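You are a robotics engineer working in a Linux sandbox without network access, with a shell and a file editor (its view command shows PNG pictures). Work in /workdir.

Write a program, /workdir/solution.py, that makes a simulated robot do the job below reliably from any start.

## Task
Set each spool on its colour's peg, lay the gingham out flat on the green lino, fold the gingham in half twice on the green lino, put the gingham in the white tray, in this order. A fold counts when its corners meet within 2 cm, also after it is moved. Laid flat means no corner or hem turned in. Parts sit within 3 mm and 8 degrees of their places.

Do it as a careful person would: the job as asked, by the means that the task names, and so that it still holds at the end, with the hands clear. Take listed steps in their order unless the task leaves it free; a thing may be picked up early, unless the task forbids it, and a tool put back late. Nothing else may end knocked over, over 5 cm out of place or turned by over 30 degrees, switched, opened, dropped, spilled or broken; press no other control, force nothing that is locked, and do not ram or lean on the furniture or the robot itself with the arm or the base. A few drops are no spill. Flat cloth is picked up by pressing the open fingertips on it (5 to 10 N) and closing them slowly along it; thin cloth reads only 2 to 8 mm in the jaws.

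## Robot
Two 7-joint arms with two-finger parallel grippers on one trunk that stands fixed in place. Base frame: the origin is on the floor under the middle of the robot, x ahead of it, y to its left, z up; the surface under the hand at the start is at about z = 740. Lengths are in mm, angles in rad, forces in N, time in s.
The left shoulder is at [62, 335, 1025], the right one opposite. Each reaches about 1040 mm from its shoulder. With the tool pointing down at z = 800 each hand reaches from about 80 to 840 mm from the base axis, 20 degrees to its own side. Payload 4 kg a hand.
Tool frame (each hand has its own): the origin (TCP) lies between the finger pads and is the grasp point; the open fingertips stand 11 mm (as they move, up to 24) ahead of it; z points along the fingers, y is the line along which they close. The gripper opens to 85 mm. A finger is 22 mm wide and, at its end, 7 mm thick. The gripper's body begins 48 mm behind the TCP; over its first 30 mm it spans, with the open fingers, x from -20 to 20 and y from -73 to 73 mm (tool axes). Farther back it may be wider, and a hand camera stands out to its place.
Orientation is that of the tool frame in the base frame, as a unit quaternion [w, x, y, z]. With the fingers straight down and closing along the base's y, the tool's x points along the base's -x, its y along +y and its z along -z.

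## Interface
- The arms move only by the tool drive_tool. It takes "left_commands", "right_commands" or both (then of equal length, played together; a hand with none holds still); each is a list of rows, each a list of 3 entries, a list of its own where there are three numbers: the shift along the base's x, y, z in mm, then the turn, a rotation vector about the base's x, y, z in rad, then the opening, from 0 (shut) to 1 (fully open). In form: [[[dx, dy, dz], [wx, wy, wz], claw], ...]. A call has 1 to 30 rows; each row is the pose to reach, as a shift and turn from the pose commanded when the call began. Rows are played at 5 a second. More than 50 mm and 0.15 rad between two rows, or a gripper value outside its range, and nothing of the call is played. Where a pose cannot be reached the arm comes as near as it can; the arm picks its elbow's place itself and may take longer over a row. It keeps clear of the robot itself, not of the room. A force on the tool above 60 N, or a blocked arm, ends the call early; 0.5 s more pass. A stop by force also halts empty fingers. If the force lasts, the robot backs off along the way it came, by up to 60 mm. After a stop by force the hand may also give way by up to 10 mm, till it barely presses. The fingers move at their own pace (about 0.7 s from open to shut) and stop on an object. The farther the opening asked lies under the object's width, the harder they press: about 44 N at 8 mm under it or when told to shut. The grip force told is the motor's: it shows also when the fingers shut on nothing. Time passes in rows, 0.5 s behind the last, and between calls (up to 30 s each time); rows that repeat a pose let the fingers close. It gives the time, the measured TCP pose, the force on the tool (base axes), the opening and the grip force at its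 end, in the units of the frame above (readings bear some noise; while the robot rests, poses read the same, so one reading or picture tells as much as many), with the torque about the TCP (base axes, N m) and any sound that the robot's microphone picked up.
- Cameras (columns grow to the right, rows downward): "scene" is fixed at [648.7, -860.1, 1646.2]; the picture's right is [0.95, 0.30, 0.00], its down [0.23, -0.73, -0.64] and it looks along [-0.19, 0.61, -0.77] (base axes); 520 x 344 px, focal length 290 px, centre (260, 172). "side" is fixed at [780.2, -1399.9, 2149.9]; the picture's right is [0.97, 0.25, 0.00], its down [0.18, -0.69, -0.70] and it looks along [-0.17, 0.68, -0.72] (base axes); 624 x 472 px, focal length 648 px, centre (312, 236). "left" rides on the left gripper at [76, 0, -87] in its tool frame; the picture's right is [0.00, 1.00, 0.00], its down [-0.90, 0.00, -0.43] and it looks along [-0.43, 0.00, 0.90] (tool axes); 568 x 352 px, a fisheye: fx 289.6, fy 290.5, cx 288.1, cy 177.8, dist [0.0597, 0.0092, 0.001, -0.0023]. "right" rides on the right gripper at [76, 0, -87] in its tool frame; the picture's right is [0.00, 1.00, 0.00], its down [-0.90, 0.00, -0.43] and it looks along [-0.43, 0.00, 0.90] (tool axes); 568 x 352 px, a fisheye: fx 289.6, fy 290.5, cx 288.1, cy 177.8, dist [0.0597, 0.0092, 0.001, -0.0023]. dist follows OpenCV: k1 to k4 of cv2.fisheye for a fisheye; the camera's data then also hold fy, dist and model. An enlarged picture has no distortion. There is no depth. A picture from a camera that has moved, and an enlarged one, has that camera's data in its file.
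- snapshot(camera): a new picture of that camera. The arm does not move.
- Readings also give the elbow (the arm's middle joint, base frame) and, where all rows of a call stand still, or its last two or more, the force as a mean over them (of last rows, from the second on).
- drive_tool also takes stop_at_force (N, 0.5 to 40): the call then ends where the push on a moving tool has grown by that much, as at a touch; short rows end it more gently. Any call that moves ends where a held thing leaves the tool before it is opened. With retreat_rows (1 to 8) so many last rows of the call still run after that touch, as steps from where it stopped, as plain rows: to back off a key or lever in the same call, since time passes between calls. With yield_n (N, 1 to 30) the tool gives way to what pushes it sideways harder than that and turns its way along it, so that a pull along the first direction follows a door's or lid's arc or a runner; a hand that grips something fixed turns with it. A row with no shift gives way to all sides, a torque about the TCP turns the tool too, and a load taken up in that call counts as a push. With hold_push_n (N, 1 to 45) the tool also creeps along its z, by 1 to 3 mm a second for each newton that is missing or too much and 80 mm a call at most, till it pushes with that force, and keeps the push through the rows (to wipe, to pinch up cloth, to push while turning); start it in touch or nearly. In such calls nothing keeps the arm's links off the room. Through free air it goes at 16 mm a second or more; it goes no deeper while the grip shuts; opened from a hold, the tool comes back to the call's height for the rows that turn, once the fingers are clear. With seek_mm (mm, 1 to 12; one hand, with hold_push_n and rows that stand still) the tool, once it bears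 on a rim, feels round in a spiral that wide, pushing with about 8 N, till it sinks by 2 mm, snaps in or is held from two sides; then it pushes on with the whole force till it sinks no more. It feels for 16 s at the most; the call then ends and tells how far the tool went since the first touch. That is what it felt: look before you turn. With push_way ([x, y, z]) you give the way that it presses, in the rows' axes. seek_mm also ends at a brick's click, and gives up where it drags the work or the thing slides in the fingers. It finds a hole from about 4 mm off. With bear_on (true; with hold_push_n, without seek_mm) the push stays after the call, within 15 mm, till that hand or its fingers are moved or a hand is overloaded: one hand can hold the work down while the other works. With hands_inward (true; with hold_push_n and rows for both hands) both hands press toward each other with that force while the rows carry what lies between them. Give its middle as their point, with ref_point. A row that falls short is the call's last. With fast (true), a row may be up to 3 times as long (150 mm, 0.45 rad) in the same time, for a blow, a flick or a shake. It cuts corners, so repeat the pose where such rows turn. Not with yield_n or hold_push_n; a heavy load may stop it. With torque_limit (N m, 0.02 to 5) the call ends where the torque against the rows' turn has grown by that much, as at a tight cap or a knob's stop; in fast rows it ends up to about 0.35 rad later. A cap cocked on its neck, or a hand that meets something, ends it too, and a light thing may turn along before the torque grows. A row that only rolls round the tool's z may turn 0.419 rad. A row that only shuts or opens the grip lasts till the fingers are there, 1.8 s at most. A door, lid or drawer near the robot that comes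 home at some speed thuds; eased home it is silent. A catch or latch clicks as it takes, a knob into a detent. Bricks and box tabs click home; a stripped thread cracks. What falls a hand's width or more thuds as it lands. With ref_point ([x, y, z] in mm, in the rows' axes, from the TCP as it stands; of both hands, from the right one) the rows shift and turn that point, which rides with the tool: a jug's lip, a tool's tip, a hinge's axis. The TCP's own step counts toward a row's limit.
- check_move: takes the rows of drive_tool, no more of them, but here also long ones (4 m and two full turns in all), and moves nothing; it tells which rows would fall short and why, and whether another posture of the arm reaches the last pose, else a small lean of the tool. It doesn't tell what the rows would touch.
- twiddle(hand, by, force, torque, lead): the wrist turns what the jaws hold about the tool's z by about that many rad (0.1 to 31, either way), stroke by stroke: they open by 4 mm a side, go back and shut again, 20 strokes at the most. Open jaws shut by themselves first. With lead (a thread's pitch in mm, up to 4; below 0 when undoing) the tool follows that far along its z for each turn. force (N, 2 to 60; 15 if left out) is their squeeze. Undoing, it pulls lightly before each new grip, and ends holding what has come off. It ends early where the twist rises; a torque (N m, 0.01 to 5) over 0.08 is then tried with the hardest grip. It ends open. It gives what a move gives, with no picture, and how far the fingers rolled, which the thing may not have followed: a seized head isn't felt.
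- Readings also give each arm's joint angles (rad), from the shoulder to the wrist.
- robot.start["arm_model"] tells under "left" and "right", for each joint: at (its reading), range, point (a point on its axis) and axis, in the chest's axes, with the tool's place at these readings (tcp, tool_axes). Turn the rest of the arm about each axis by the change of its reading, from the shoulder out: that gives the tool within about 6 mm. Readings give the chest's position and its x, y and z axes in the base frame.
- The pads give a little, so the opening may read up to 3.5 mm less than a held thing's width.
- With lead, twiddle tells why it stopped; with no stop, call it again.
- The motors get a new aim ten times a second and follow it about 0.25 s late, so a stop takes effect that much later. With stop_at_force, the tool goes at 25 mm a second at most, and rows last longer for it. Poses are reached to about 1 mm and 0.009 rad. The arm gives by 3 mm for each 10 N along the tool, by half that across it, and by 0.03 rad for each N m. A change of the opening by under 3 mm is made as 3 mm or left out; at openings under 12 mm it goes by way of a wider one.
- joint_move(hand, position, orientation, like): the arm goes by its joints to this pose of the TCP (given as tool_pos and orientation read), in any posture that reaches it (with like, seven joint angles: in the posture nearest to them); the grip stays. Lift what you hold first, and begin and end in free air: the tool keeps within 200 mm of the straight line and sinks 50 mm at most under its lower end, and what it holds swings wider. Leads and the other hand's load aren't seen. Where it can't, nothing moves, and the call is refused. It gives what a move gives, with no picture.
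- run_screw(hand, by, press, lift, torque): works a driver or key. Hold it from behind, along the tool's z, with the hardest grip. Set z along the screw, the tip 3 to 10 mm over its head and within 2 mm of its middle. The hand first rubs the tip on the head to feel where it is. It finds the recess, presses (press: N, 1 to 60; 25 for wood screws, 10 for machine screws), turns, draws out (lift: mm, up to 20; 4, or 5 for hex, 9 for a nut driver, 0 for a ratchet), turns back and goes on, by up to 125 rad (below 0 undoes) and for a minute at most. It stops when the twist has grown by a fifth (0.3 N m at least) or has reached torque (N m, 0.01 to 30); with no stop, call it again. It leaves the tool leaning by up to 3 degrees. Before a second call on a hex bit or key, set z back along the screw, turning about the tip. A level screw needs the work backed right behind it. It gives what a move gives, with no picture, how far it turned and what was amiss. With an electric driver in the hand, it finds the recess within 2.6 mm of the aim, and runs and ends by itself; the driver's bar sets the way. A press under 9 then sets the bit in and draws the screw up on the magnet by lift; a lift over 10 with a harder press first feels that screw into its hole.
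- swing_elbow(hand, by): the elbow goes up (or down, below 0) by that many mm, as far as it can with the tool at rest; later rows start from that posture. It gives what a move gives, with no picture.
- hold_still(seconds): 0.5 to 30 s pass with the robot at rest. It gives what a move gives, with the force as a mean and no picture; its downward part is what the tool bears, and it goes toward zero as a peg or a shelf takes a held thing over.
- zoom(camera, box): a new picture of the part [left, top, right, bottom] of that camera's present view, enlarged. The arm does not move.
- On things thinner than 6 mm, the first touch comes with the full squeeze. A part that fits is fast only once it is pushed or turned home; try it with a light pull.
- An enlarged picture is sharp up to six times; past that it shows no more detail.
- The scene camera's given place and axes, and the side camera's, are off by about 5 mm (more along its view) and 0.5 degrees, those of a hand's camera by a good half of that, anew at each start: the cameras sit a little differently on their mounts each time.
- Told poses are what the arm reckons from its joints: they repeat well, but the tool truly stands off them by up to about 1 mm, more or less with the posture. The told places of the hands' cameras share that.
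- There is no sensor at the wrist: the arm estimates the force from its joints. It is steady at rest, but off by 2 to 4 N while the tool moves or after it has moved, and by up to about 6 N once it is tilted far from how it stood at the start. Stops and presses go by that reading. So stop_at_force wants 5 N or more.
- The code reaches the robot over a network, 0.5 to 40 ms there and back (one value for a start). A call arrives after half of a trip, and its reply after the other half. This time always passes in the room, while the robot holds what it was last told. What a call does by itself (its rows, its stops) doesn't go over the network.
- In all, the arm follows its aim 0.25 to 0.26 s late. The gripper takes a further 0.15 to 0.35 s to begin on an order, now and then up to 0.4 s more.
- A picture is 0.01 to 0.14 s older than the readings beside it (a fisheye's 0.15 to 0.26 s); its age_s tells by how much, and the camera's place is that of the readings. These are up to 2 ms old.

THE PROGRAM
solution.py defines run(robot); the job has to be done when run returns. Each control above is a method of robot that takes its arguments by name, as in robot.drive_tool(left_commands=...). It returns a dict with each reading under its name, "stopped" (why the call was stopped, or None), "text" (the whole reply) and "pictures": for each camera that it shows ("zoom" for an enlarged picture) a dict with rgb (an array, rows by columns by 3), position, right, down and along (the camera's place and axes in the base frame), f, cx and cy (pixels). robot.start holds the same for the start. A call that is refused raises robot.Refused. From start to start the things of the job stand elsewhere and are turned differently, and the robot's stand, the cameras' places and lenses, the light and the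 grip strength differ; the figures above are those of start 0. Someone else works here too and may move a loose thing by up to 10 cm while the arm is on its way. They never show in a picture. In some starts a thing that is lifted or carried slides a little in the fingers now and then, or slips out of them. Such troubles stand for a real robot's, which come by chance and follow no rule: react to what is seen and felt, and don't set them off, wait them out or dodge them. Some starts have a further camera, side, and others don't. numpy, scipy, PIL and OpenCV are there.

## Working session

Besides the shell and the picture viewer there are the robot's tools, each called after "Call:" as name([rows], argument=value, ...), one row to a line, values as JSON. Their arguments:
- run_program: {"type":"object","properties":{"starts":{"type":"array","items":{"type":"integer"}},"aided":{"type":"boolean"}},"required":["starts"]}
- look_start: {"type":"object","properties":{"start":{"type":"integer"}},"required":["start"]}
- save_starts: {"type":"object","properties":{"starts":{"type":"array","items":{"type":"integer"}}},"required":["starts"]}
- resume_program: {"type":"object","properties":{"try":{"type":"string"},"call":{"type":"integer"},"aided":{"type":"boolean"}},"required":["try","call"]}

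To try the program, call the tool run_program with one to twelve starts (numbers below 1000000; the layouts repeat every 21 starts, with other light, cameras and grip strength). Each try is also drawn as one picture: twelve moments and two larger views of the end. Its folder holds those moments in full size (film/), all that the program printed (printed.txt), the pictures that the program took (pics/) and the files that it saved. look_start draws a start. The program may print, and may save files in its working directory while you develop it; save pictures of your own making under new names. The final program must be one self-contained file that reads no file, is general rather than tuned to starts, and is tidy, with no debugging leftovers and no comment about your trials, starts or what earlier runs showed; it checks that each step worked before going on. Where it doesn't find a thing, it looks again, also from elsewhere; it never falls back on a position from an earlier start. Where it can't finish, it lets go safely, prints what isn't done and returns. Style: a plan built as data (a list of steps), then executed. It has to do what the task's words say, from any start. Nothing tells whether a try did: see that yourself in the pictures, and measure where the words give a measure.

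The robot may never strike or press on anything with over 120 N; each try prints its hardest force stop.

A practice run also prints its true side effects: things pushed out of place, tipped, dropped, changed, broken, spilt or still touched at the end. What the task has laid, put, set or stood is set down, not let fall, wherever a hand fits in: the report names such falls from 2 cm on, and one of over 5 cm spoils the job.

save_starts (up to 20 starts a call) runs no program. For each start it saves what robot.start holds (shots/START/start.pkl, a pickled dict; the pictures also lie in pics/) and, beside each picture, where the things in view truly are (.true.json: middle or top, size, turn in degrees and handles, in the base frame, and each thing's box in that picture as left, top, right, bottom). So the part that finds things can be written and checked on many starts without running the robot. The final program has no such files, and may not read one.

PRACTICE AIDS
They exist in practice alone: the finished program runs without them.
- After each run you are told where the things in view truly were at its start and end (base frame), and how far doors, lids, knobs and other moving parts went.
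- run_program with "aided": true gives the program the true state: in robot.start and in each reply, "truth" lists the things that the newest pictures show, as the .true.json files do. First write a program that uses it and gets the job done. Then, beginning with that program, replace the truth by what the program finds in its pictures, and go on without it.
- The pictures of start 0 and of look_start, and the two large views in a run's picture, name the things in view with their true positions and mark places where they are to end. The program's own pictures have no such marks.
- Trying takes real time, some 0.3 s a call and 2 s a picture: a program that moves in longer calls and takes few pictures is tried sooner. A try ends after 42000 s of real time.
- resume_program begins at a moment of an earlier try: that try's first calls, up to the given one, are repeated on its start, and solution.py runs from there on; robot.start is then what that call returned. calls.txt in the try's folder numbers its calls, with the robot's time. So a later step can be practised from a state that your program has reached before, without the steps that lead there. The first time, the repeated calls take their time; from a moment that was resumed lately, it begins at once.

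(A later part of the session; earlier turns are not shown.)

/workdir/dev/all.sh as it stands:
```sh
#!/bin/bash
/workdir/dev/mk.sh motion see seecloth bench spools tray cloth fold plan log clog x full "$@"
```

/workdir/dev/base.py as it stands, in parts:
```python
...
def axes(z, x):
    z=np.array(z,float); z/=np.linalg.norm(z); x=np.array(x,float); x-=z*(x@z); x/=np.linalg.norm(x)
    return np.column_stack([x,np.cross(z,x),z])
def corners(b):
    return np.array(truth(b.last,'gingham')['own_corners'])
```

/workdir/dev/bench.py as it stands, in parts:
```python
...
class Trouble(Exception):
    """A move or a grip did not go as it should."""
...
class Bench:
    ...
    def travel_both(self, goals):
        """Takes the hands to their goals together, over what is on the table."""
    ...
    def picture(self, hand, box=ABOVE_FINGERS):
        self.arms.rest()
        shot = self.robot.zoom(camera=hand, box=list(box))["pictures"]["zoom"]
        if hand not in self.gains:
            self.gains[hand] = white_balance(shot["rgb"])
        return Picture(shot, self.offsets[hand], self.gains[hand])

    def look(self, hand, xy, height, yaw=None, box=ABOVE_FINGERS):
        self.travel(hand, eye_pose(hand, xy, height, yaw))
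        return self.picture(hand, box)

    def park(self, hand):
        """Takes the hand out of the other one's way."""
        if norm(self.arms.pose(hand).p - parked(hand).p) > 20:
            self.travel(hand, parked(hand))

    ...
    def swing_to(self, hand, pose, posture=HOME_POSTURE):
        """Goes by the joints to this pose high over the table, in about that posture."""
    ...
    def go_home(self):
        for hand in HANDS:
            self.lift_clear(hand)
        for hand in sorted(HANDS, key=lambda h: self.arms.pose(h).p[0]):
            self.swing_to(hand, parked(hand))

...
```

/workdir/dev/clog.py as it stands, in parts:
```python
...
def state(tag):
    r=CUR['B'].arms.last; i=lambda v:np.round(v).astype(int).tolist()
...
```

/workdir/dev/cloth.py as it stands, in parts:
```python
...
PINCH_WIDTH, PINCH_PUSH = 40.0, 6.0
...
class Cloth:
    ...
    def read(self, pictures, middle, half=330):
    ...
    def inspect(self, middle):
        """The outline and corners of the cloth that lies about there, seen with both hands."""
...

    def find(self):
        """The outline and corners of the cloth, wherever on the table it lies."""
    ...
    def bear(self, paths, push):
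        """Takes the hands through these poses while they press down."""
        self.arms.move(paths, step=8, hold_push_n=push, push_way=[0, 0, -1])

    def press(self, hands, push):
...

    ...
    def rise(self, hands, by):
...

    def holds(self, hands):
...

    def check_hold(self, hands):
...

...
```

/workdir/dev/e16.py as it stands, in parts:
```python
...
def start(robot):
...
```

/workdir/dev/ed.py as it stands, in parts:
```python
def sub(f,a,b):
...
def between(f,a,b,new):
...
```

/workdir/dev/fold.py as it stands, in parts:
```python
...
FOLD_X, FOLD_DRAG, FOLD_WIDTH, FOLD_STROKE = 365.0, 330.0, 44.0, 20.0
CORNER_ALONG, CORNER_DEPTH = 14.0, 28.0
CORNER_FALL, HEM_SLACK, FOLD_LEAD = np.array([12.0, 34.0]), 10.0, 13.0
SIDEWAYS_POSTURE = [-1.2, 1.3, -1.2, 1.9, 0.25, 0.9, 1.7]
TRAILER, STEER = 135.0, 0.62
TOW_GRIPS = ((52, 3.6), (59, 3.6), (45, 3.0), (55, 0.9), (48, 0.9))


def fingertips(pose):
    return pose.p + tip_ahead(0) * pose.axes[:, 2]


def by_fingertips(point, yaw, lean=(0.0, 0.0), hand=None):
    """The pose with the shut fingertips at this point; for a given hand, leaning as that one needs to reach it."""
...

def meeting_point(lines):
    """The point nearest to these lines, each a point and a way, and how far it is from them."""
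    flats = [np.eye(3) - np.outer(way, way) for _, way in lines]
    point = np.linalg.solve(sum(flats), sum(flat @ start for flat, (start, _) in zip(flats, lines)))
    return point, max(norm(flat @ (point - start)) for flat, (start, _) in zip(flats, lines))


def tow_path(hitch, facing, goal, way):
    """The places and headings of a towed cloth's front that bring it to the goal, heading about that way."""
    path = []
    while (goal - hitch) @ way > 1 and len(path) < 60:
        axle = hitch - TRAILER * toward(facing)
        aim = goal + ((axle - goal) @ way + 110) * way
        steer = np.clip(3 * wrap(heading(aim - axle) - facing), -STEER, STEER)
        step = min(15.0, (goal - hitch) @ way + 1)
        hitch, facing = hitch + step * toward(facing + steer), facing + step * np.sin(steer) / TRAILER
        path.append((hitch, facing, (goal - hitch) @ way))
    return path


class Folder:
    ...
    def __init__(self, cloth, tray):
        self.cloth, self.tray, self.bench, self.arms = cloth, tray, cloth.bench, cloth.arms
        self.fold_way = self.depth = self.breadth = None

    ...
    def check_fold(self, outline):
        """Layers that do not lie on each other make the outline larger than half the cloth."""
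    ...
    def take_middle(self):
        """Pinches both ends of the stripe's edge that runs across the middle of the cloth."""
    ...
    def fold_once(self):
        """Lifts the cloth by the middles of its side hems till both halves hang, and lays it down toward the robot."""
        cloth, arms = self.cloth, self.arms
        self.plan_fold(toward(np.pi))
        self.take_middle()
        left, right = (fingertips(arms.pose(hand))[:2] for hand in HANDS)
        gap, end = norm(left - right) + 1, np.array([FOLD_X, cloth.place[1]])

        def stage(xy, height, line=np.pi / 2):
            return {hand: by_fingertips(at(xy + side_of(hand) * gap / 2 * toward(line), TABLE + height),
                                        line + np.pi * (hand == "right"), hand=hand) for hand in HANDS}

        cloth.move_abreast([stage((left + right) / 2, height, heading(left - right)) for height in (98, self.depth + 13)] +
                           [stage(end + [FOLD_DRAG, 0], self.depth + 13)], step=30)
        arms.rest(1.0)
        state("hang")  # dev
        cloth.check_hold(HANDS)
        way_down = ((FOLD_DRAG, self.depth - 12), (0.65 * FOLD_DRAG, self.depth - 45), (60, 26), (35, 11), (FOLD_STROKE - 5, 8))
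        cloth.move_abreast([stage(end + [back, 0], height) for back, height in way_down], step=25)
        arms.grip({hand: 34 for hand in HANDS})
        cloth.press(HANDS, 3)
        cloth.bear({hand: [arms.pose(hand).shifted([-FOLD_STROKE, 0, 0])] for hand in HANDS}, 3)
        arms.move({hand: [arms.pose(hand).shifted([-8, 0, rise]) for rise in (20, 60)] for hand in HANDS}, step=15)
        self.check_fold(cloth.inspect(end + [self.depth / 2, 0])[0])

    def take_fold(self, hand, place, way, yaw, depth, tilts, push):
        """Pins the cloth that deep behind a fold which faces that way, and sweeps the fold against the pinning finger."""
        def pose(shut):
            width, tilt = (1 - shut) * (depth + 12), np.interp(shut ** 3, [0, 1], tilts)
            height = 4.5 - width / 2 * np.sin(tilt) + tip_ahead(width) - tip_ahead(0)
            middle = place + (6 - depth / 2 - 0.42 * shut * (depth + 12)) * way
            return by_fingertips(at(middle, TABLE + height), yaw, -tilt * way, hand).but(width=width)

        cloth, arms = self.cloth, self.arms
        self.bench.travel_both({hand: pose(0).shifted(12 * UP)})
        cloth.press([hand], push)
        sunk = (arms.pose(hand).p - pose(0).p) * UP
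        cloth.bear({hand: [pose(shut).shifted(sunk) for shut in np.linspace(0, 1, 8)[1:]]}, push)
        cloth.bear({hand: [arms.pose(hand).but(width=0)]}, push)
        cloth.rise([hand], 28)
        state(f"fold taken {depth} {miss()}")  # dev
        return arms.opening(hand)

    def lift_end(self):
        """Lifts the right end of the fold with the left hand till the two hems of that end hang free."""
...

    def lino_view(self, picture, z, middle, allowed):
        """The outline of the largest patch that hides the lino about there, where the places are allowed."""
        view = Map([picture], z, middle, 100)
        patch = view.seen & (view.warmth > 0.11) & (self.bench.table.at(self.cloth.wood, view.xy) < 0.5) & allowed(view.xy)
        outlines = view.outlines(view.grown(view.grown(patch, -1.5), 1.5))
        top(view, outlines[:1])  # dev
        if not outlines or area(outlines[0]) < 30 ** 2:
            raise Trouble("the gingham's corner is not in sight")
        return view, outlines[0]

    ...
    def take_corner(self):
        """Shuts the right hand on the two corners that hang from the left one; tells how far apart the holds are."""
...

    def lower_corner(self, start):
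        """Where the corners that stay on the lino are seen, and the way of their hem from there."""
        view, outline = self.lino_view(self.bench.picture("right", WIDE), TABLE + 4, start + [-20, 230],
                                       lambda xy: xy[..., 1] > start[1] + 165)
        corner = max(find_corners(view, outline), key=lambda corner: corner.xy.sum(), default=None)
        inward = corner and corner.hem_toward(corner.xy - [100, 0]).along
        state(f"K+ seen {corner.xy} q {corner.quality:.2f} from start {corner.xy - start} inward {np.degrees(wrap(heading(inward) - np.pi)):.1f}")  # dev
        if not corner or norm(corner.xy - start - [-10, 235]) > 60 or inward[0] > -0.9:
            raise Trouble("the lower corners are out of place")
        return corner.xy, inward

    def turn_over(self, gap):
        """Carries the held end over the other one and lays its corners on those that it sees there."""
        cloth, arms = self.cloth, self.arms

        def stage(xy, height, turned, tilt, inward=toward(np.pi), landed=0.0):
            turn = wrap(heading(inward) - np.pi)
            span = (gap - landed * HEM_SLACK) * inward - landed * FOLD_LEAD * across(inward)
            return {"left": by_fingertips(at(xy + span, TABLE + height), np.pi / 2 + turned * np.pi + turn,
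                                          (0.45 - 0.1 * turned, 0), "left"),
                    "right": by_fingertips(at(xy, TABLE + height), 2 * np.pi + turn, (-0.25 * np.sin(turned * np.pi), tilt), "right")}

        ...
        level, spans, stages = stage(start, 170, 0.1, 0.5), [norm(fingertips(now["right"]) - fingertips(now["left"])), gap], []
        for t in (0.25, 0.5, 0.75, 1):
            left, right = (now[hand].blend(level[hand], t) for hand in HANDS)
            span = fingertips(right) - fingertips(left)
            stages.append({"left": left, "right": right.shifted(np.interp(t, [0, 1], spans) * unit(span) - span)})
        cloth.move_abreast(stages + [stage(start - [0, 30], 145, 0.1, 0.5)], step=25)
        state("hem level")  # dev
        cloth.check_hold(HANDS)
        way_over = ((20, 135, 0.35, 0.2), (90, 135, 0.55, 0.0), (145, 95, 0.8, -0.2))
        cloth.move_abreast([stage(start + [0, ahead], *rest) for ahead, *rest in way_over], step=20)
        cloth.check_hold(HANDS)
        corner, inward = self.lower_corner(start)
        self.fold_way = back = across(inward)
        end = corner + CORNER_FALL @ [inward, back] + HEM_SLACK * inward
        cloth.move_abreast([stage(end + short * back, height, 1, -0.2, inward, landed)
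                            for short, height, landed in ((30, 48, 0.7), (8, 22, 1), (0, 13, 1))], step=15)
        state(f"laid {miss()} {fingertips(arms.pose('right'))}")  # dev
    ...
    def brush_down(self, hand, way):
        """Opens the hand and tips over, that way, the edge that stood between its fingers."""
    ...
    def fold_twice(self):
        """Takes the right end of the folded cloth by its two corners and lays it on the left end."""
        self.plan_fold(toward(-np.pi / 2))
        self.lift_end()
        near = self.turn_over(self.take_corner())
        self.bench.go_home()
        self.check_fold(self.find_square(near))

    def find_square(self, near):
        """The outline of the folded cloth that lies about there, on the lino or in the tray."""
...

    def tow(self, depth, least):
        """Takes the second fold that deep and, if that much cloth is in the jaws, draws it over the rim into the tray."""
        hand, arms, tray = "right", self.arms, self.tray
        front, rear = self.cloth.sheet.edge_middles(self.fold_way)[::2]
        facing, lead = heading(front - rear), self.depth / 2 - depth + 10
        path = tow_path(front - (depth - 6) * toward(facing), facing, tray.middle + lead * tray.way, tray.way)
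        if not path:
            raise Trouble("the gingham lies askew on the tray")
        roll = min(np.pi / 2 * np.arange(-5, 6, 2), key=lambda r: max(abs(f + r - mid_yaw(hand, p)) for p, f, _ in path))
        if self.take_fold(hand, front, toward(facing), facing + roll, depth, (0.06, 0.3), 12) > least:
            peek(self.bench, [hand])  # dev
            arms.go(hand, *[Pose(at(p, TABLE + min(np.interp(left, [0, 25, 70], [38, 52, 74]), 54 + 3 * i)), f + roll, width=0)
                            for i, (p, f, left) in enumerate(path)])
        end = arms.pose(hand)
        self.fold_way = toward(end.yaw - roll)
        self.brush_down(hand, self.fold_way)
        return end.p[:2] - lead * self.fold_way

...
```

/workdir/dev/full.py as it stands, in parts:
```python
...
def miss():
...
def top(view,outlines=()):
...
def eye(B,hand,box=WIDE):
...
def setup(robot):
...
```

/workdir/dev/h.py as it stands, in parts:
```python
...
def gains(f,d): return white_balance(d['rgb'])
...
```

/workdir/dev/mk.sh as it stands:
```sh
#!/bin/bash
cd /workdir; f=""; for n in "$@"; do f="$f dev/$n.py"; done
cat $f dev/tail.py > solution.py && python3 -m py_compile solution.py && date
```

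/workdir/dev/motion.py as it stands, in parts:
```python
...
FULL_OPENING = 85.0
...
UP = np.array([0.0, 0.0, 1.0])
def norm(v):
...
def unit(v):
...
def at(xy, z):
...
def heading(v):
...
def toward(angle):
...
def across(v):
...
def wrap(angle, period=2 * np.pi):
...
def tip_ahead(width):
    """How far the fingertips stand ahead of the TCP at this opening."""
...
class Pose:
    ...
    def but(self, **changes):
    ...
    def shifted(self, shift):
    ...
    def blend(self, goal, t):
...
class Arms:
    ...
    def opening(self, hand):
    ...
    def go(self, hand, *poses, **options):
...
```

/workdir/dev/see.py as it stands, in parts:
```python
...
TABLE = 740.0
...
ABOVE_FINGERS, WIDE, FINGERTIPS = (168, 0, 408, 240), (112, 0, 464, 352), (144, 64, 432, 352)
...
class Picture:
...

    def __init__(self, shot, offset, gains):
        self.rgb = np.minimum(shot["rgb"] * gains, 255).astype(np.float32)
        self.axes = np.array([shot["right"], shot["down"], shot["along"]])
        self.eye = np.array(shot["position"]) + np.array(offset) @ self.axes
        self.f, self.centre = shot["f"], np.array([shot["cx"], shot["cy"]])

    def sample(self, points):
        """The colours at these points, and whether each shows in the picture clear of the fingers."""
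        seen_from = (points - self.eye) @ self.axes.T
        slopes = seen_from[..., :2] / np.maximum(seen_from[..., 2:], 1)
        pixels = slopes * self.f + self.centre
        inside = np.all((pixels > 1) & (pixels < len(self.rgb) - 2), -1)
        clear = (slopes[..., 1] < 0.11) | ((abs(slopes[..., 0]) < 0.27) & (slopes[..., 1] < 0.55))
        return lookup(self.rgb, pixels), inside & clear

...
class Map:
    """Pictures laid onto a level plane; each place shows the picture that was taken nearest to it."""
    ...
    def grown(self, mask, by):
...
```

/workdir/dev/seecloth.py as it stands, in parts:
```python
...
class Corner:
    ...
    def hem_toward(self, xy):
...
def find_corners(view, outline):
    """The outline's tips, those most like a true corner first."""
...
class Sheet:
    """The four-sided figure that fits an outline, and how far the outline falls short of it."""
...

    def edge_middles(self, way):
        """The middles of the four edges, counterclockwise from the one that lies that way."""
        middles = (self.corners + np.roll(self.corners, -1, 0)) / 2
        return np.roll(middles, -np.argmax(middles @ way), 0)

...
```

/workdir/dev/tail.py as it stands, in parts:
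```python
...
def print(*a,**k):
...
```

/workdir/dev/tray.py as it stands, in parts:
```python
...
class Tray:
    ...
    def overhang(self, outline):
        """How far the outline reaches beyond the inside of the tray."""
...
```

```bash
cd /workdir; S=330 N=6 M=16 dev/r.sh 228; tail -3 runs/228_start8/log.txt | cut -c1-200
```

```text
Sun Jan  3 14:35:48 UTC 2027
-- 228
[6 t332] strip [[351.46737588735226, -224.20635103054818], [544.0330363255725, -232.05238737458527], [539.2878613835757, 131.68371751824563], [348.6897192282602, 123.74644120916001]] [[531, 
[16 t355] hang 45 0 l[398, -184, 864] w2.4 [[531, 129, 742], [531, -230, 741], [535, -233, 742], [535, 121, 748]] 0.44
[19 t356] hang 60 0 l[426, -170, 886] w2.4 [[531, 129, 742], [530, -230, 741], [534, -233, 744], [535, 121, 748]] 0.4
[22 t357] hang 60 12 l[421, -174, 897] w2.4 [[531, 128, 742], [525, -230, 743], [532, -234, 748], [535, 121, 748]] 0.4
[25 t358] hang 75 12 l[457, -155, 914] w2.4 [[531, 128, 742], [525, -229, 751], [531, -232, 754], [535, 121, 748]] 0.35
[28 t359] hang 75 22 l[454, -155, 922] w2.4 [[531, 128, 742], [504, -225, 746], [516, -230, 751], [535, 121, 748]] 0.34
[31 t360] hang 88 22 l[489, -138, 929] w2.4 [[531, 128, 742], [492, -217, 750], [514, -225, 756], [535, 120, 748]] 0.3
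[34 t361] hang 88 32 l[488, -139, 938] w2.4 [[530, 128, 742], [481, -205, 751], [504, -220, 760], [534, 120, 748]] 0.29
[28 t359] hang 75 22 l[454, -155, 922] w2.4 [[531, 128, 742], [504, -225, 746], [516, -230, 751], [535, 121, 748]] 0.34
[31 t360] hang 88 22 l[489, -138, 929] w2.4 [[531, 128, 742], [492, -217, 750], [514, -225, 756], [535, 120, 748]] 0.3
[34 t361] hang 88 32 l[488, -139, 938] w2.4 [[530, 128, 742], [481, -205, 751], [504, -220, 760], [534, 120, 748]] 0.29
```

View /workdir/view/m.png

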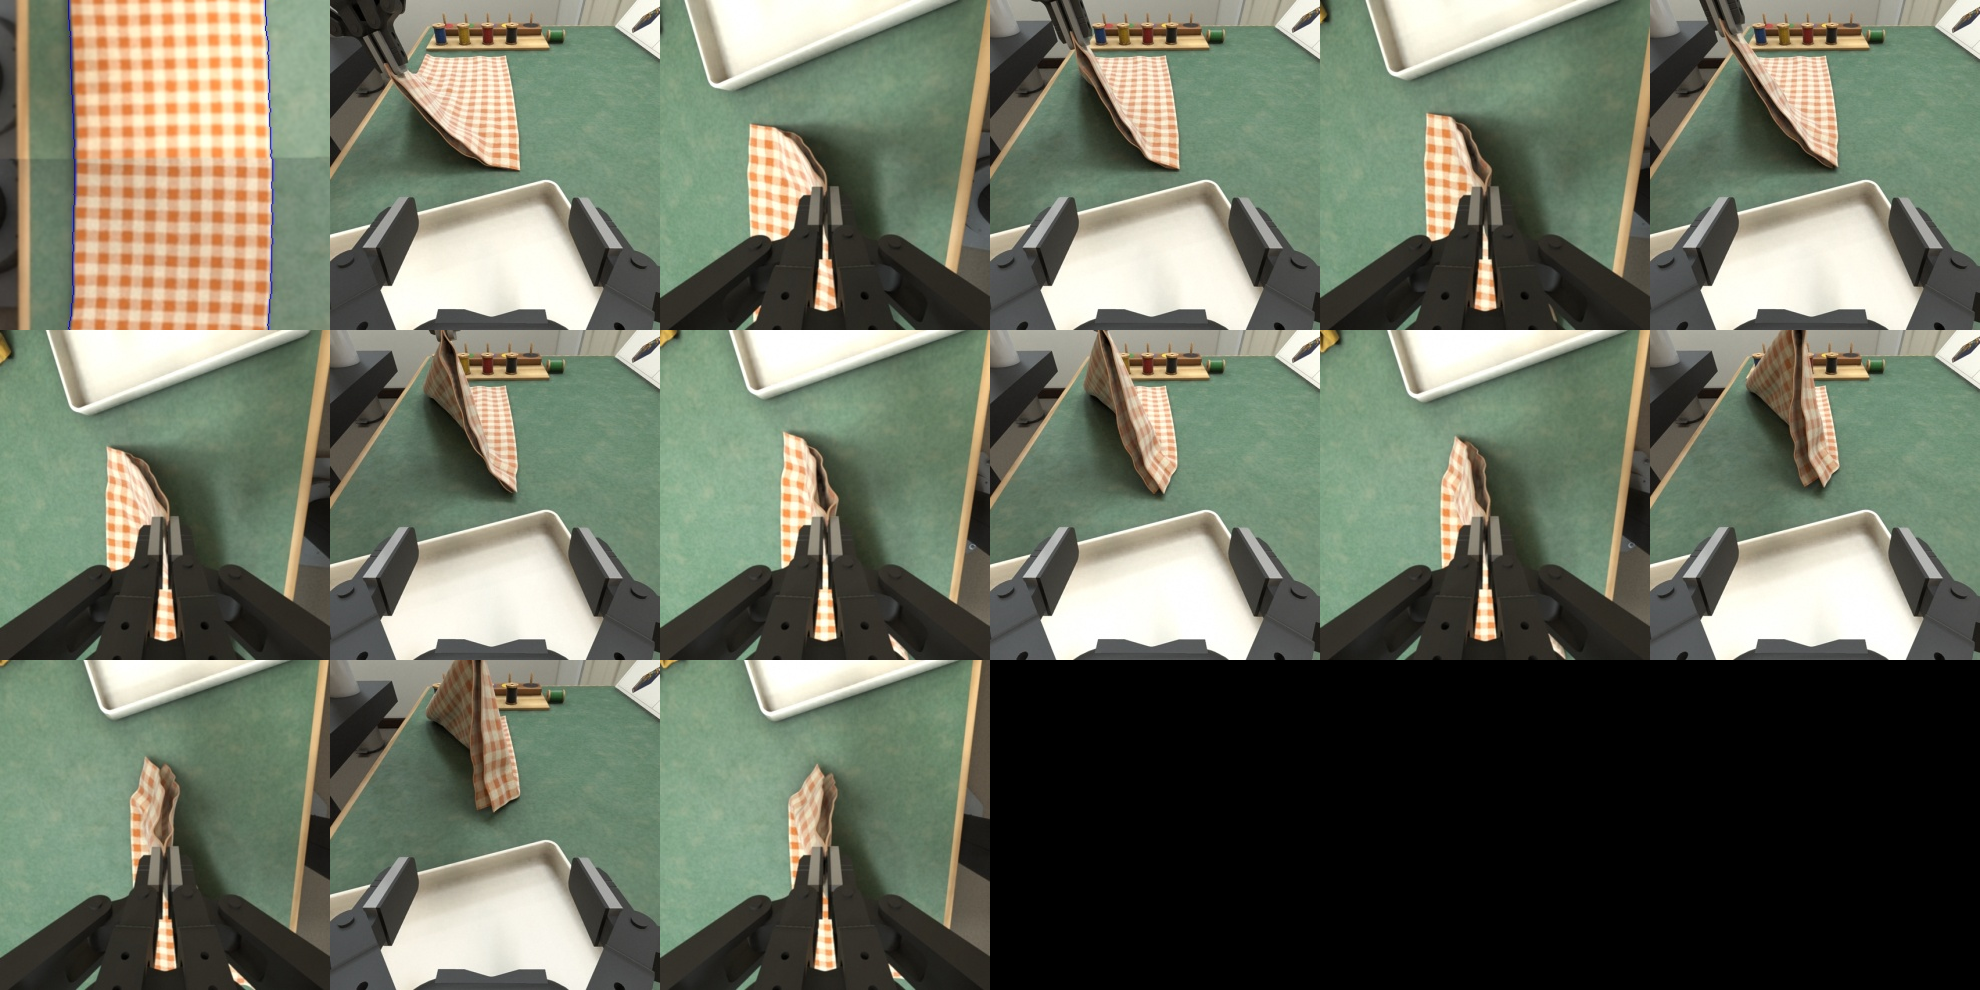

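```bash
cd /workdir; cp dev/fold.py dev/fold_v9.py; cat dev/ed.py; python3 - <<'E'
exec(open('dev/ed.py').read())
s=open('dev/fold.py').read()
def cut(s,a,b,new):
    i=s.index(a); j=s.index(b,i); return s[:i]+new+s[j:]
s=cut(s,'CORNER_ALONG, CORNER_DEPTH','SIDEWAYS_POSTURE','''FOLD_DEPTH, FOLD_TILT = 20.0, 0.17
EDGE_DEPTH, EDGE_LEAN, EAR = 26.0, 0.98, 34.0
CORNER_FALL, HEM_SLACK, FOLD_LEAD = np.array([36.0, 32.0]), 10.0, 13.0
''')
s=cut(s,'TOW_GRIPS','\n\ndef fingertips','')
s=cut(s,'def meeting_point','def tow_path','')
s=cut(s,'    def take_fold','    def lino_view','''    def take_fold(self, place, way):
        """Pins the cloth behind a fold which faces that way, and sweeps the fold against the pinning left finger."""
        hand, cloth, arms = "left", self.cloth, self.arms

        def pose(shut):
            width = (1 - shut) * (FOLD_DEPTH + 12)
            height = 4.5 - width / 2 * np.sin(FOLD_TILT) + tip_ahead(width) - tip_ahead(0)
            middle = place + (6 - FOLD_DEPTH / 2 - 0.42 * shut * (FOLD_DEPTH + 12)) * way
            return by_fingertips(at(middle, TABLE + height), heading(-way) + np.pi / 2, -FOLD_TILT * way, hand).but(width=width)

        self.bench.travel_both({hand: pose(0).shifted(12 * UP)})
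        cloth.press([hand], PINCH_PUSH)
        sunk = (arms.pose(hand).p - pose(0).p) * UP
        cloth.bear({hand: [pose(shut).shifted(sunk) for shut in np.linspace(0, 1, 8)[1:]]}, PINCH_PUSH)
        cloth.bear({hand: [arms.pose(hand).but(width=0)]}, PINCH_PUSH)
        cloth.rise([hand], 20)
        state(f"fold taken 20 {miss()}")  # dev
        return cloth.holds([hand])

    def take_edge(self, place, yaw, way, width, least):
        """Shuts the right hand on both faces of a raised edge; it comes in low, pointing that way."""
        bench, arms = self.bench, self.arms
        pose = by_fingertips(place, yaw, EDGE_LEAN * way).but(width=width)
        wait, close, grip = (pose.shifted(deep * pose.axes[:, 2]) for deep in (-100, -30, EDGE_DEPTH))
        bench.swing_to("right", wait.shifted(at(-40 * way, 90)), SIDEWAYS_POSTURE)
        print("  joints", arms.last["right_joint angles"])  # dev
        bench.go("right", wait, close, step=25)
        eye(bench, "right")  # dev
        bench.go("right", grip, step=15)
        eye(bench, "right")  # dev
        arms.grip({"right": 0})
        state("pinched K"); eye(bench, "right")  # dev
        if arms.opening("right") < least:
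            raise Trouble("not all the layers are in the fingers")

    def take_end(self):
        """Raises the right end's hems by the fold till they run straight up from their corners, and takes them near those."""
        cloth, sheet = self.cloth, self.cloth.sheet
        self.bench.park("right")
        for _ in range(3):
            end, other_end, corner = (sheet.corner(way) for way in ((-1, -1), (-1, 1), (1, -1)))
            along, hem = unit(other_end - end), unit(corner - end)
            if self.take_fold(end + 13 * along, across(along)):
                break
            self.arms.grip({"left": FULL_OPENING})
            sheet = Sheet(cloth.inspect(sheet.middle)[0])
        cloth.check_hold(["left"])
        corner, reach = at(end + self.hem * hem, TABLE + 4), self.hem - 13
        ways = [unit(at(inward * along - np.cos(slope) * hem, np.sin(slope))) for slope, inward in ((0.35, 0.14), (0.65, 0.23), (0.97, 0.35))]
        self.bench.go("left", *[by_fingertips(corner + reach * way, np.pi / 2, (0.25, -0.25), "left") for way in ways], step=20)
        state(f"K seen {corner} {reach:.0f}")  # dev
        self.take_edge(corner + EAR * ways[-1] - at(4 * (along + hem), 0), np.pi + heading(along), along, FULL_OPENING, 1.9)
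        return reach - EAR - 3

''')
s=cut(s,'    def lino_view','    def turn_over','''    def lower_corner(self, start):
        """Where the corners that stay on the lino are seen, and the way of their hem from there."""
        view = Map([self.bench.picture("right", WIDE)], TABLE + 4, start + [0, 230], 100)
        patch = view.seen & (view.warmth > 0.11) & (self.bench.table.at(self.cloth.wood, view.xy) < 0.5)
        outlines = view.outlines(view.grown(view.grown(patch & (view.xy[..., 1] > start[1] + 165), -1.5), 1.5))
        top(view, outlines[:1])  # dev
        corner = max(find_corners(view, outlines[0]) if outlines else [], key=lambda corner: corner.xy.sum(), default=None)
        inward = corner and corner.hem_toward(corner.xy - [100, 0]).along
        state(f"K+ seen {corner.xy} q {corner.quality:.2f} from start {corner.xy - start} inward {np.degrees(wrap(heading(inward) - np.pi)):.1f}")  # dev
        if not corner or norm(corner.xy - start - [10, 235]) > 60 or inward[0] > -0.9:
            raise Trouble("the lower corners are out of place")
        return corner.xy, inward

''')
s=s.replace('''        self.lift_end()
        near = self.turn_over(self.take_corner())''','''        near = self.turn_over(self.take_end())''')
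s=s.replace('self.fold_way = self.depth = self.breadth = None','self.fold_way = self.depth = self.breadth = self.hem = None')
s=s.replace('''        self.take_middle()
''','''        self.hem = self.depth
        self.take_middle()
''')
s=s[:s.index('    def tow(')]+'''    def take_front(self):
        """Raises the near end of the second fold with the left hand, so that the right one can take its middle."""
        cloth, arms, sheet = self.cloth, self.arms, self.cloth.sheet
        near, far = sheet.corner((-1, -1)), sheet.corner((1, -1))
        along = unit(far - near)
        back = across(along)
        self.bench.park("right")
        if not self.take_fold(near + 13 * along, -back):
            raise Trouble("the fingers missed the fold")
        low = arms.pose("left")
        raised = [by_fingertips(at(near + out * along + deep * back, TABLE + height), low.yaw, height / 200 * (along - 0.7 * back), "left")
                  for out, deep, height in ((22, 22, 50), (38, 30, 100))]
        self.bench.go("left", *raised, step=20)
        state(f"hang O {miss()}")  # dev
        self.take_edge(at((near + far) / 2 + 6 * along + 3 * back, TABLE + 45), np.pi + heading(along), back, 50, 2.8)
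        self.bench.go("left", raised[0], step=20)
        arms.grip({"left": 24})
        self.bench.go("left", *[arms.pose("left").shifted(at(-30 * along, rise)) for rise in (25, 100)], step=20)
        state(f"hem held {miss()}"); eye(self.bench, "left")  # dev
        self.bench.park("left")

    def tow(self):
        """Draws the folded cloth by its second fold over the rim into the tray."""
        hand, arms, tray = "right", self.arms, self.tray
        self.take_front()
        held, lead = arms.pose(hand), self.depth / 2 - EDGE_DEPTH
        path = tow_path(fingertips(held)[:2], heading(-held.lean), tray.middle + lead * tray.way, tray.way)
        poses = [by_fingertips(at(p, TABLE + min(np.interp(left, [0, 25, 70], [14, 34, 58]), 38 + 5 * i)), f + 1.5 * np.pi,
                               -np.interp(left, [0, 70], [0.3, EDGE_LEAN]) * toward(f)) for i, (p, f, left) in enumerate(path)]
        while len(poses) > 4 and STEPWISE:  # dev
            arms.go(hand, *poses[:4]); poses = poses[4:]; state(f"hem towed {miss()}"); eye(self.bench, hand)  # dev
        self.bench.go(hand, *poses)
        state(f"hem landed {miss()}")  # dev
        self.fold_way = toward(path[-1][1])
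        self.brush_down(hand, self.fold_way)

    def put_away(self):
        self.tray.find()
        self.check_fold(self.find_square(self.cloth.sheet.middle))
        self.tow()
        self.bench.go_home()
        self.tray.find()
        outline = self.find_square(self.tray.middle)
        state(f"TRAY over {self.tray.overhang(outline):.0f}")  # dev
        self.check_fold(outline)
        if self.tray.overhang(outline) > 3:
            raise Trouble("the gingham is not inside the tray")
'''
open('dev/fold.py','w').write(s)
sub('seecloth','''    def edge_middles''','''    def corner(self, way):
        return self.corners[np.argmax(self.corners @ way)]

    def edge_middles''')
E
echo "STEPWISE=0" >> dev/full.py
cat > dev/e87.py <<'E'
def run(robot):
    global STEPWISE; STEPWISE=1
    B,C,F,A=setup(robot); cf=F.check_fold
    def soft(o):
        try: cf(o)
        except Trouble: print('REJECT')
    F.check_fold=soft
    C.sheet=Sheet(C.inspect(np.array([440.,-47]))[0]); F.hem=187.
    F.fold_twice(); F.put_away()
E
grep -h sheet runs/227_start15[569]/log.txt | tail -12; dev/all.sh e87
```

```text
def sub(f,a,b):
    f='/workdir/dev/'+f+'.py'; s=open(f).read(); assert s.count(a)==1,(f,s.count(a),a); open(f,'w').write(s.replace(a,b))
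def between(f,a,b,new):
    f='/workdir/dev/'+f+'.py'; s=open(f).read(); i=s.index(a); j=s.index(b,i) if b else len(s); open(f,'w').write(s[:i]+new+s[j:])
  sheet [173.9 186.1 207.9 266.6] 32.3 0.306
  sheet [404.7 343.3 258.9 299.8] 29.0 0.751
  sheet [382.5 396.  156.1 287.4] 25.3 0.681
  sheet [372.8 372.5 373.4 305.7] 18.4 0.968
  sheet [373.4 359.7 369.8 359.2] 5.3 1.029
  sheet [194.5 226.5 214.8 206. ] 34.0 0.318
  sheet [300.2 226.4 317.1 375.6] 81.6 0.592
  sheet [374.  347.7 353.3 356.7] 6.7 0.985
  sheet [371.8 354.6 377.9 358.7] 5.5 1.031
  sheet [167.6 180.3 225.5 226.6] 36.5 0.274
  sheet [311.8 367.6 315.3 377.9] 7.5 0.901
  sheet [357.4 375.9 357.  378.4] 3.3 1.039
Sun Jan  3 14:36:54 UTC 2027
```

Call:
resume_program(try="214_start8", call=165, aided=true)

```text
start 8: the program ran to its end; ended at 429 s after 57 calls; force stops 0; side effects: cover fabric is still touched; picture: runs/229_start8/film.png
truly, at the start (base frame, mm): red linen spool middle [493.0, 207.0, 769.0], turned -90.0 degrees; green linen spool middle [641.0, 231.0, 769.0], turned -14.0 degrees; blue linen spool middle [373.0, 207.0, 769.0], turned -90.0 degrees; yellow linen spool middle [433.0, 207.0, 769.0], turned -90.0 degrees; black linen spool middle [553.0, 207.0, 769.0], turned -90.0 degrees; gingham middle [778.0, 235.0, 759.0], its own corners [[781.0, 200.0, 742.0], [794.0, 108.0, 756.0], [798.0, 100.0, 763.0], [672.0, 289.0, 741.0]], 27% lying open; green lino top [590.0, -85.0, 740.0], turned -90.0 degrees; fabric tray top [476.0, -430.0, 744.0], turned -73.0 degrees; thread stand middle [493.0, 295.0, 772.0], turned -90.0 degrees; thread board middle [493.0, 255.0, 744.0], turned -90.0 degrees; white tray middle [476.0, -430.0, 755.0], turned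 -73.0 degrees; yellow painting t-shirt middle [766.0, -410.0, 775.0], its own corners (two of the hem, then the upper outer ends) [[847.0, -415.0, 742.0], [771.0, -433.0, 741.0], [750.0, -312.0, 741.0], [827.0, -483.0, 743.0]], the middle of its top edge [674.0, -357.0, 742.0], 17% lying open
truly, at the end (base frame, mm): red linen spool middle [493.0, 207.0, 769.0], turned -90.0 degrees; green linen spool middle [672.0, 236.0, 754.0], turned -90.0 degrees; blue linen spool middle [373.0, 207.0, 769.0], turned -90.0 degrees; yellow linen spool middle [433.0, 207.0, 769.0], turned -90.0 degrees; black linen spool middle [553.0, 207.0, 769.0], turned -90.0 degrees; gingham middle [442.0, -40.0, 760.0], its own corners [[526.0, 40.0, 741.0], [522.0, 34.0, 746.0], [516.0, 37.0, 744.0], [530.0, 34.0, 745.0]], 20% lying open; green lino top [590.0, -85.0, 740.0], turned -90.0 degrees; fabric tray top [476.0, -430.0, 744.0], turned -73.0 degrees; white tray middle [476.0, -430.0, 755.0], turned -73.0 degrees; thread board middle [493.0, 255.0, 744.0], turned -90.0 degrees; thread stand middle [493.0, 295.0, 772.0], turned -90.0 degrees; yellow painting t-shirt middle [766.0, -410.0, 775.0], its own corners (two of the hem, then the upper outer ends) [[847.0, -415.0, 742.0], [771.0, -433.0, 741.0], [750.0, -312.0, 741.0], [827.0, -483.0, 743.0]], the middle of its top edge [674.0, -357.0, 742.0], 17% lying open
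EXC
```

```bash
cd /workdir; S=330 N=6 M=24 dev/r.sh 229 | head -1; cut -c1-230 runs/229_start8/log.txt
```

```text
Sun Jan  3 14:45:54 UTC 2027
[6 t332] see [([345, 123], 0.82, 186), ([346, -225], 0.79, 186), ([537, -232], 0.79, 2), ([536, 131], 0.56, 5)] 0.51
[12 t345] fold taken 20 [5, 10, 351, 355, 358, 362] l[364, -210, 780] w2.8 [[531, 129, 742], [532, -229, 741], [535, -233, 742], [535, 122, 748]] 0.5
[13 t347] K seen [ 538.3 -231.9  744. ] 174 l[440, -166, 902] w2.8 [[531, 129, 742], [529, -230, 744], [534, -233, 748], [535, 122, 748]] 0.38
  joints [-1.056, 1.077, -0.988, 1.442, -0.103, 1.271, 1.894]
[19 t358] pinched K l[440, -166, 902] w2.8 r[516, -222, 770] w2.4 [[530, 127, 742], [526, -228, 741], [528, -232, 747], [534, 119, 748]] 0.37
[21 t362] hem level l[370, -202, 907] w2.8 r[519, -213, 906] w2.4 [[531, 55, 742], [551, -205, 895], [549, -206, 900], [535, 47, 748]] 0.37
[24 t368] K+ seen [538.6  55.7] q 0.09 from start [ 21.6 227.2] inward 2.0 l[372, -26, 857] w2.8 r[521, -22, 858] w2.4 [[531, 55, 742], [552, -21, 842], [550, -19, 846], [535, 47, 748]] 0.26
[25 t371] laid [7, 13, 24, 27, 35, 37] [493.4  21.9 753.6] l[358, 31, 776] w2.8 r[494, 27, 777] w2.4 [[532, 55, 741], [525, 31, 765], [519, 33, 768], [535, 48, 752]] 0.25
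[37 t398] FOLD deeper [7.2 3. ] broader [5.6 2.5] flaw 7.3 miss [8, 8, 8, 9, 10, 14] l[400, 480, 1070] w24.0 [[540, 55, 742], [537, 47, 746], [531, 52, 744], [545, 49, 745]] 0.26
[43 t405] FOLD deeper [7.2 3. ] broader [5.7 2.1] flaw 6.7 miss [8, 8, 8, 9, 10, 14] l[400, 480, 1070] w24.0 [[540, 55, 742], [537, 47, 746], [531, 52, 744], [545, 49, 745]] 0.26
[49 t417] fold taken 20 [7, 8, 9, 9, 10, 15] l[361, -104, 784] w1.6 [[541, 51, 742], [536, 44, 746], [531, 49, 744], [545, 45, 745]] 0.25
[50 t420] hang O [7, 8, 9, 9, 11, 15] l[376, -82, 860] w1.2 [[526, 40, 742], [522, 33, 746], [516, 37, 744], [531, 34, 745]] 0.2
  joints [-0.771, 0.679, -0.478, 1.866, -0.682, 1.145, 0.771]
[56 t428] pinched K l[376, -82, 860] w1.2 r[454, -117, 784] w0.0 [[526, 40, 741], [522, 34, 746], [516, 37, 744], [530, 34, 745]] 0.2
Traceback (most recent call last):
  File "solution.py", line 1954, in run
    try: _run(robot)
         ~~~~^^^^^^^
  File "solution.py", line 1946, in run
    F.fold_twice(); F.put_away()
                    ~~~~~~~~~~^^
  File "solution.py", line 1770, in put_away
    self.tow()
    ~~~~~~~~^^
  File "solution.py", line 1755, in tow
    self.take_front()
    ~~~~~~~~~~~~~~~^^
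  File "solution.py", line 1745, in take_front
    self.take_edge(at((near + far) / 2 + 6 * along + 3 * back, TABLE + 45), np.pi + heading(along), back, 50, 2.8)
    ~~~~~~~~~~~~~~^^^^^^^^^^^^^^^^^^^^^^^^^^^^^^^^^^^^^^^^^^^^^^^^^^^^^^^^^^^^^^^^^^^^^^^^^^^^^^^^^^^^^^^^^^^^^^^^
  File "solution.py", line 1635, in take_edge
    raise Trouble("not all the layers are in the fingers")
<run_path>.Trouble: not all the layers are in the fingers
```

View /workdir/view/m.png

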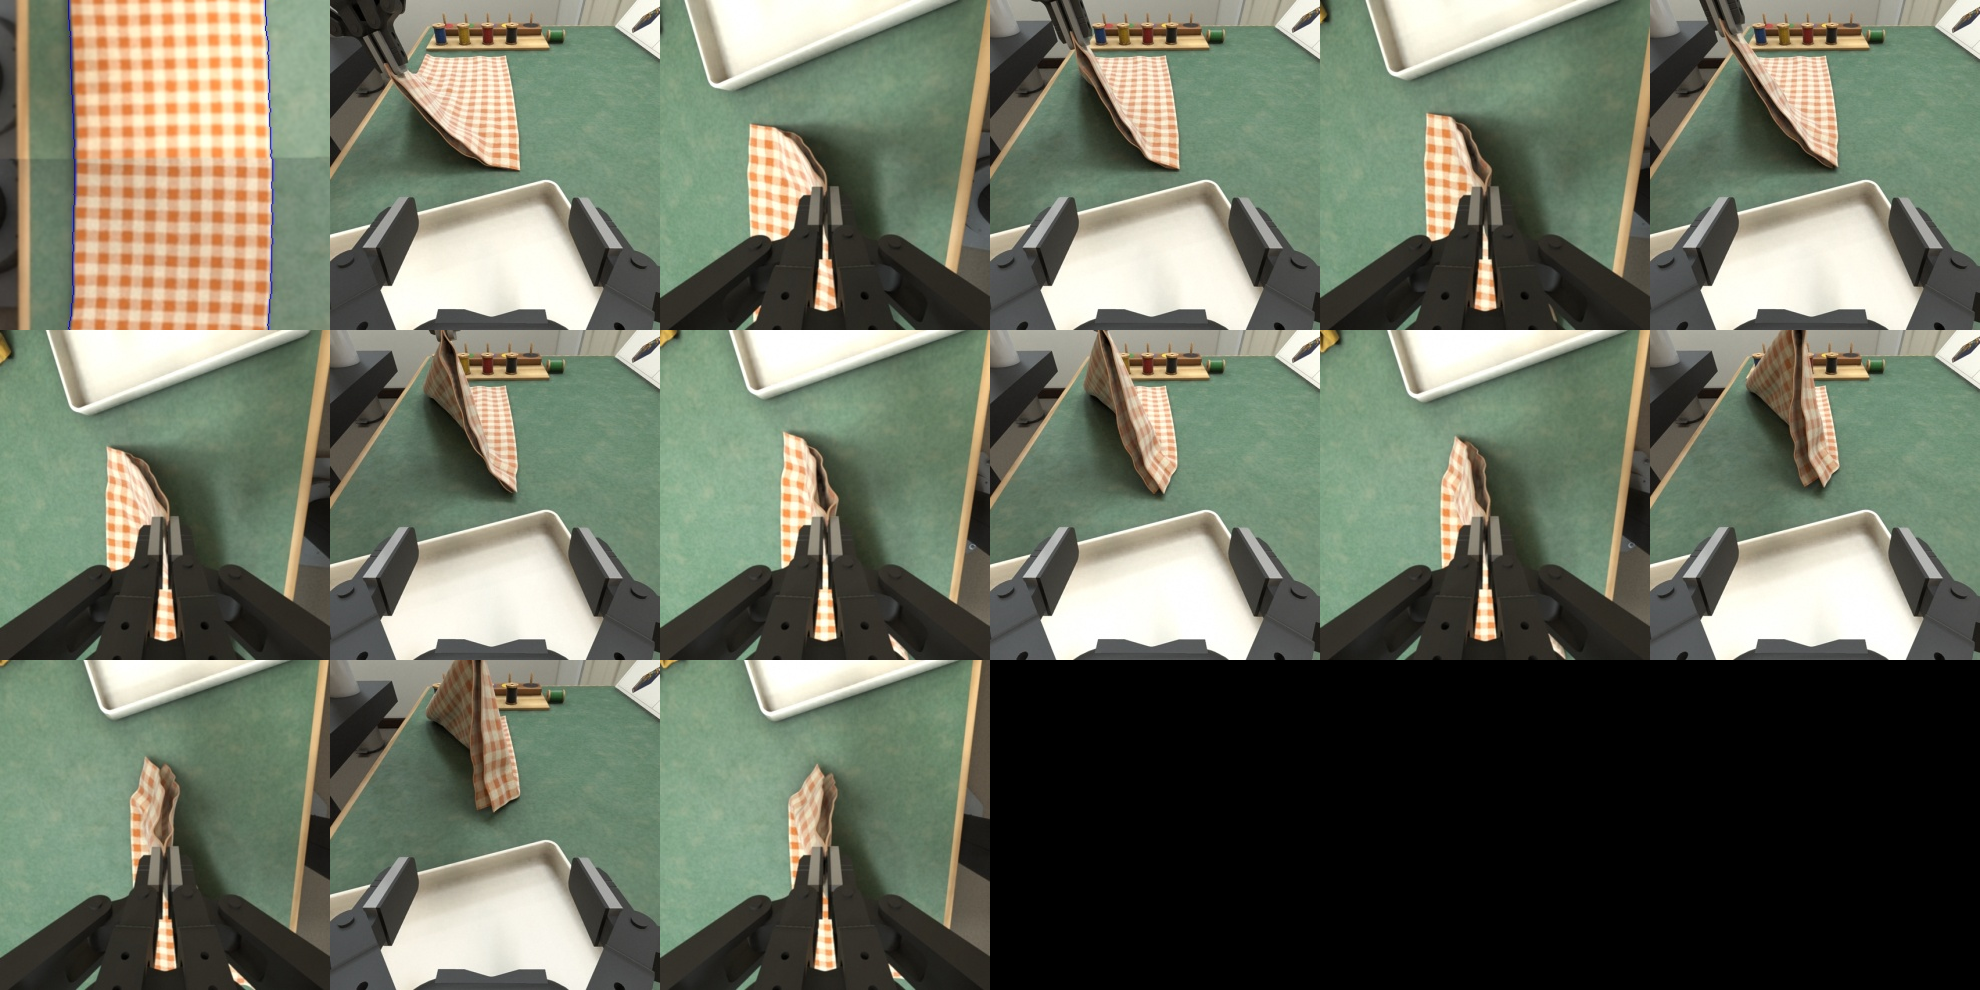

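```bash
cd /workdir; cat > dev/q.sh <<'E'
#!/bin/bash
cd /workdir; S=${S:-330} N=${N:-6} M=${M:-24} dev/r.sh "$@" >/dev/null; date
for r in "$@"; do echo "-- $r"; grep -v '^ *[~^]*$\|^  File\|^Traceback\|^    ' runs/${r}_start*/log.txt | sed 's/ l\[40[01], 48[01], 10..\] w[0-9.]*//' | cut -c1-${W:-220}; done
E
chmod +x dev/q.sh; dev/q.sh 229 | head -0; ls -la view/m.png
```

```text
-rw-r--r-- 1 agent agent 1459247 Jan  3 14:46 view/m.png
```

View /workdir/view/m.png

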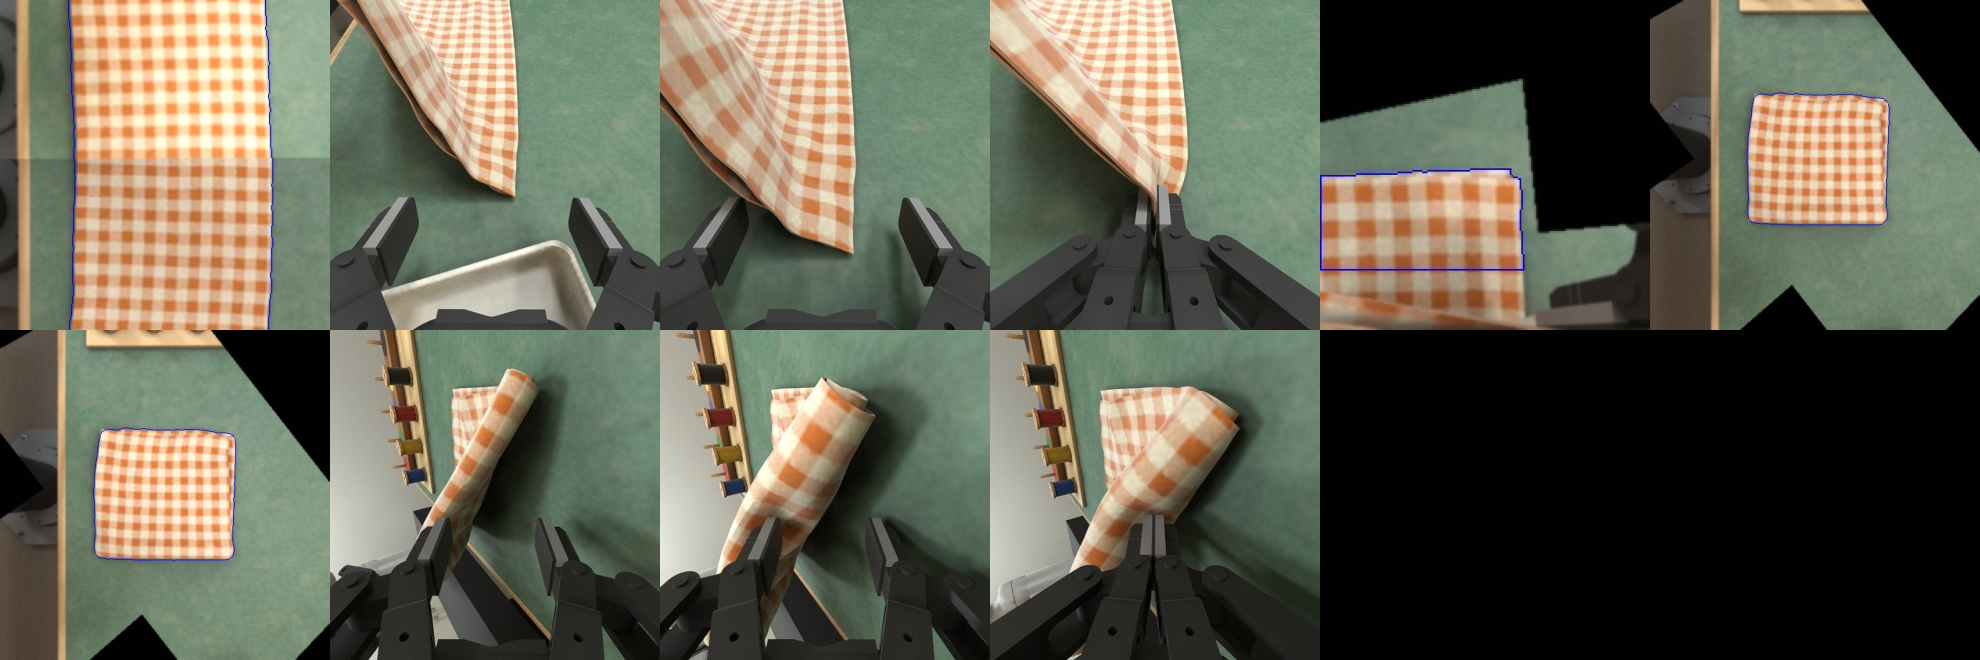

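```bash
cd /workdir; python3 - <<'E'
exec(open('dev/ed.py').read())
sub('see','def __init__(self, shot, offset, gains):\n','def __init__(self, shot, offset, gains, shut=False):\n')
sub('see','self.f, self.centre = shot["f"], np.array([shot["cx"], shot["cy"]])','self.f, self.centre, self.shut = shot["f"], np.array([shot["cx"], shot["cy"]]), shut')
sub('see','''        clear = (slopes[..., 1] < 0.11) | ((abs(slopes[..., 0]) < 0.27) & (slopes[..., 1] < 0.55))
''','''        aside, down = abs(slopes[..., 0]), slopes[..., 1]
        clear = (down < 0.11) | ((aside > 0.06 + 0.6 * down if self.shut else aside < 0.27) & (down < 0.55))
''')
sub('bench','self.gains[hand])\n','self.gains[hand], self.arms.asked[hand] == 0)\n')
s=open('dev/fold.py').read()
s=s.replace('FOLD_DEPTH, FOLD_TILT = 20.0, 0.17','FOLD_TILT = 0.17').replace('FOLD_DEPTH','depth').replace('def take_fold(self, place, way):','def take_fold(self, place, way, depth):').replace('Pins the cloth behind','Pins the cloth that deep behind')
s=s.replace('across(along)):\n                break','across(along), 20):\n                break').replace('13 * along, -back):','13 * along, -back, 28):')
open('dev/fold.py','w').write(s)
between('fold','    def take_edge','        bench.swing_to("right", wait','''    def take_edge(self, place, yaw, way, width, aside, least):
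        """Shuts the right hand on both faces of a raised edge; it comes in low and that much aside, pointing that way."""
        bench, arms = self.bench, self.arms
        pose = by_fingertips(place + aside, yaw, EDGE_LEAN * way).but(width=width)
        wait, close, grip = (pose.shifted(deep * pose.axes[:, 2]) for deep in (-100, -30, EDGE_DEPTH))
''')
sub('fold','''        arms.grip({"right": 0})
        state("pinched K")''','''        arms.go("right", *[grip.blend(grip.shifted(-aside).but(width=14), t) for t in (0.25, 0.5, 0.75, 1)])
        arms.grip({"right": 0})
        state("pinched K")''')
sub('fold','along, FULL_OPENING, 1.9)','along,\n                       FULL_OPENING, at(-14 * hem, 0), 1.9)')
sub('fold','back, 50, 2.8)','back, 66, 8 * UP, 2.8)')
sub('fold','((22, 22, 50), (38, 30, 100))','((16, 25, 35), (24, 30, 62))')
sub('fold','height / 200 * (along - 0.7 * back)','height / 160 * (along - 0.7 * back)')
sub('fold','-0.25 * np.sin(turned * np.pi)','-0.38 * np.sin(turned * np.pi)')
sub('fold','(145, 95, 0.8, -0.2)','(145, 95, 0.9, -0.2)')
E
cat > dev/e88.py <<'E'
def run(robot):
    global STEPWISE; STEPWISE=1
    B,C,F,A=setup(robot); F.fold_way,F.depth,F.breadth=toward(-np.pi/2),178.,190.
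    F.check_fold(F.find_square(np.array([450.,-30]))); F.tow(); state(f'END {miss()}')
    top(Map([B.look('right',F.tray.middle,330,box=WIDE)],TABLE+8,F.tray.middle,150,.5))
E
dev/all.sh e88
```

```text
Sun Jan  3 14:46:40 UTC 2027
```

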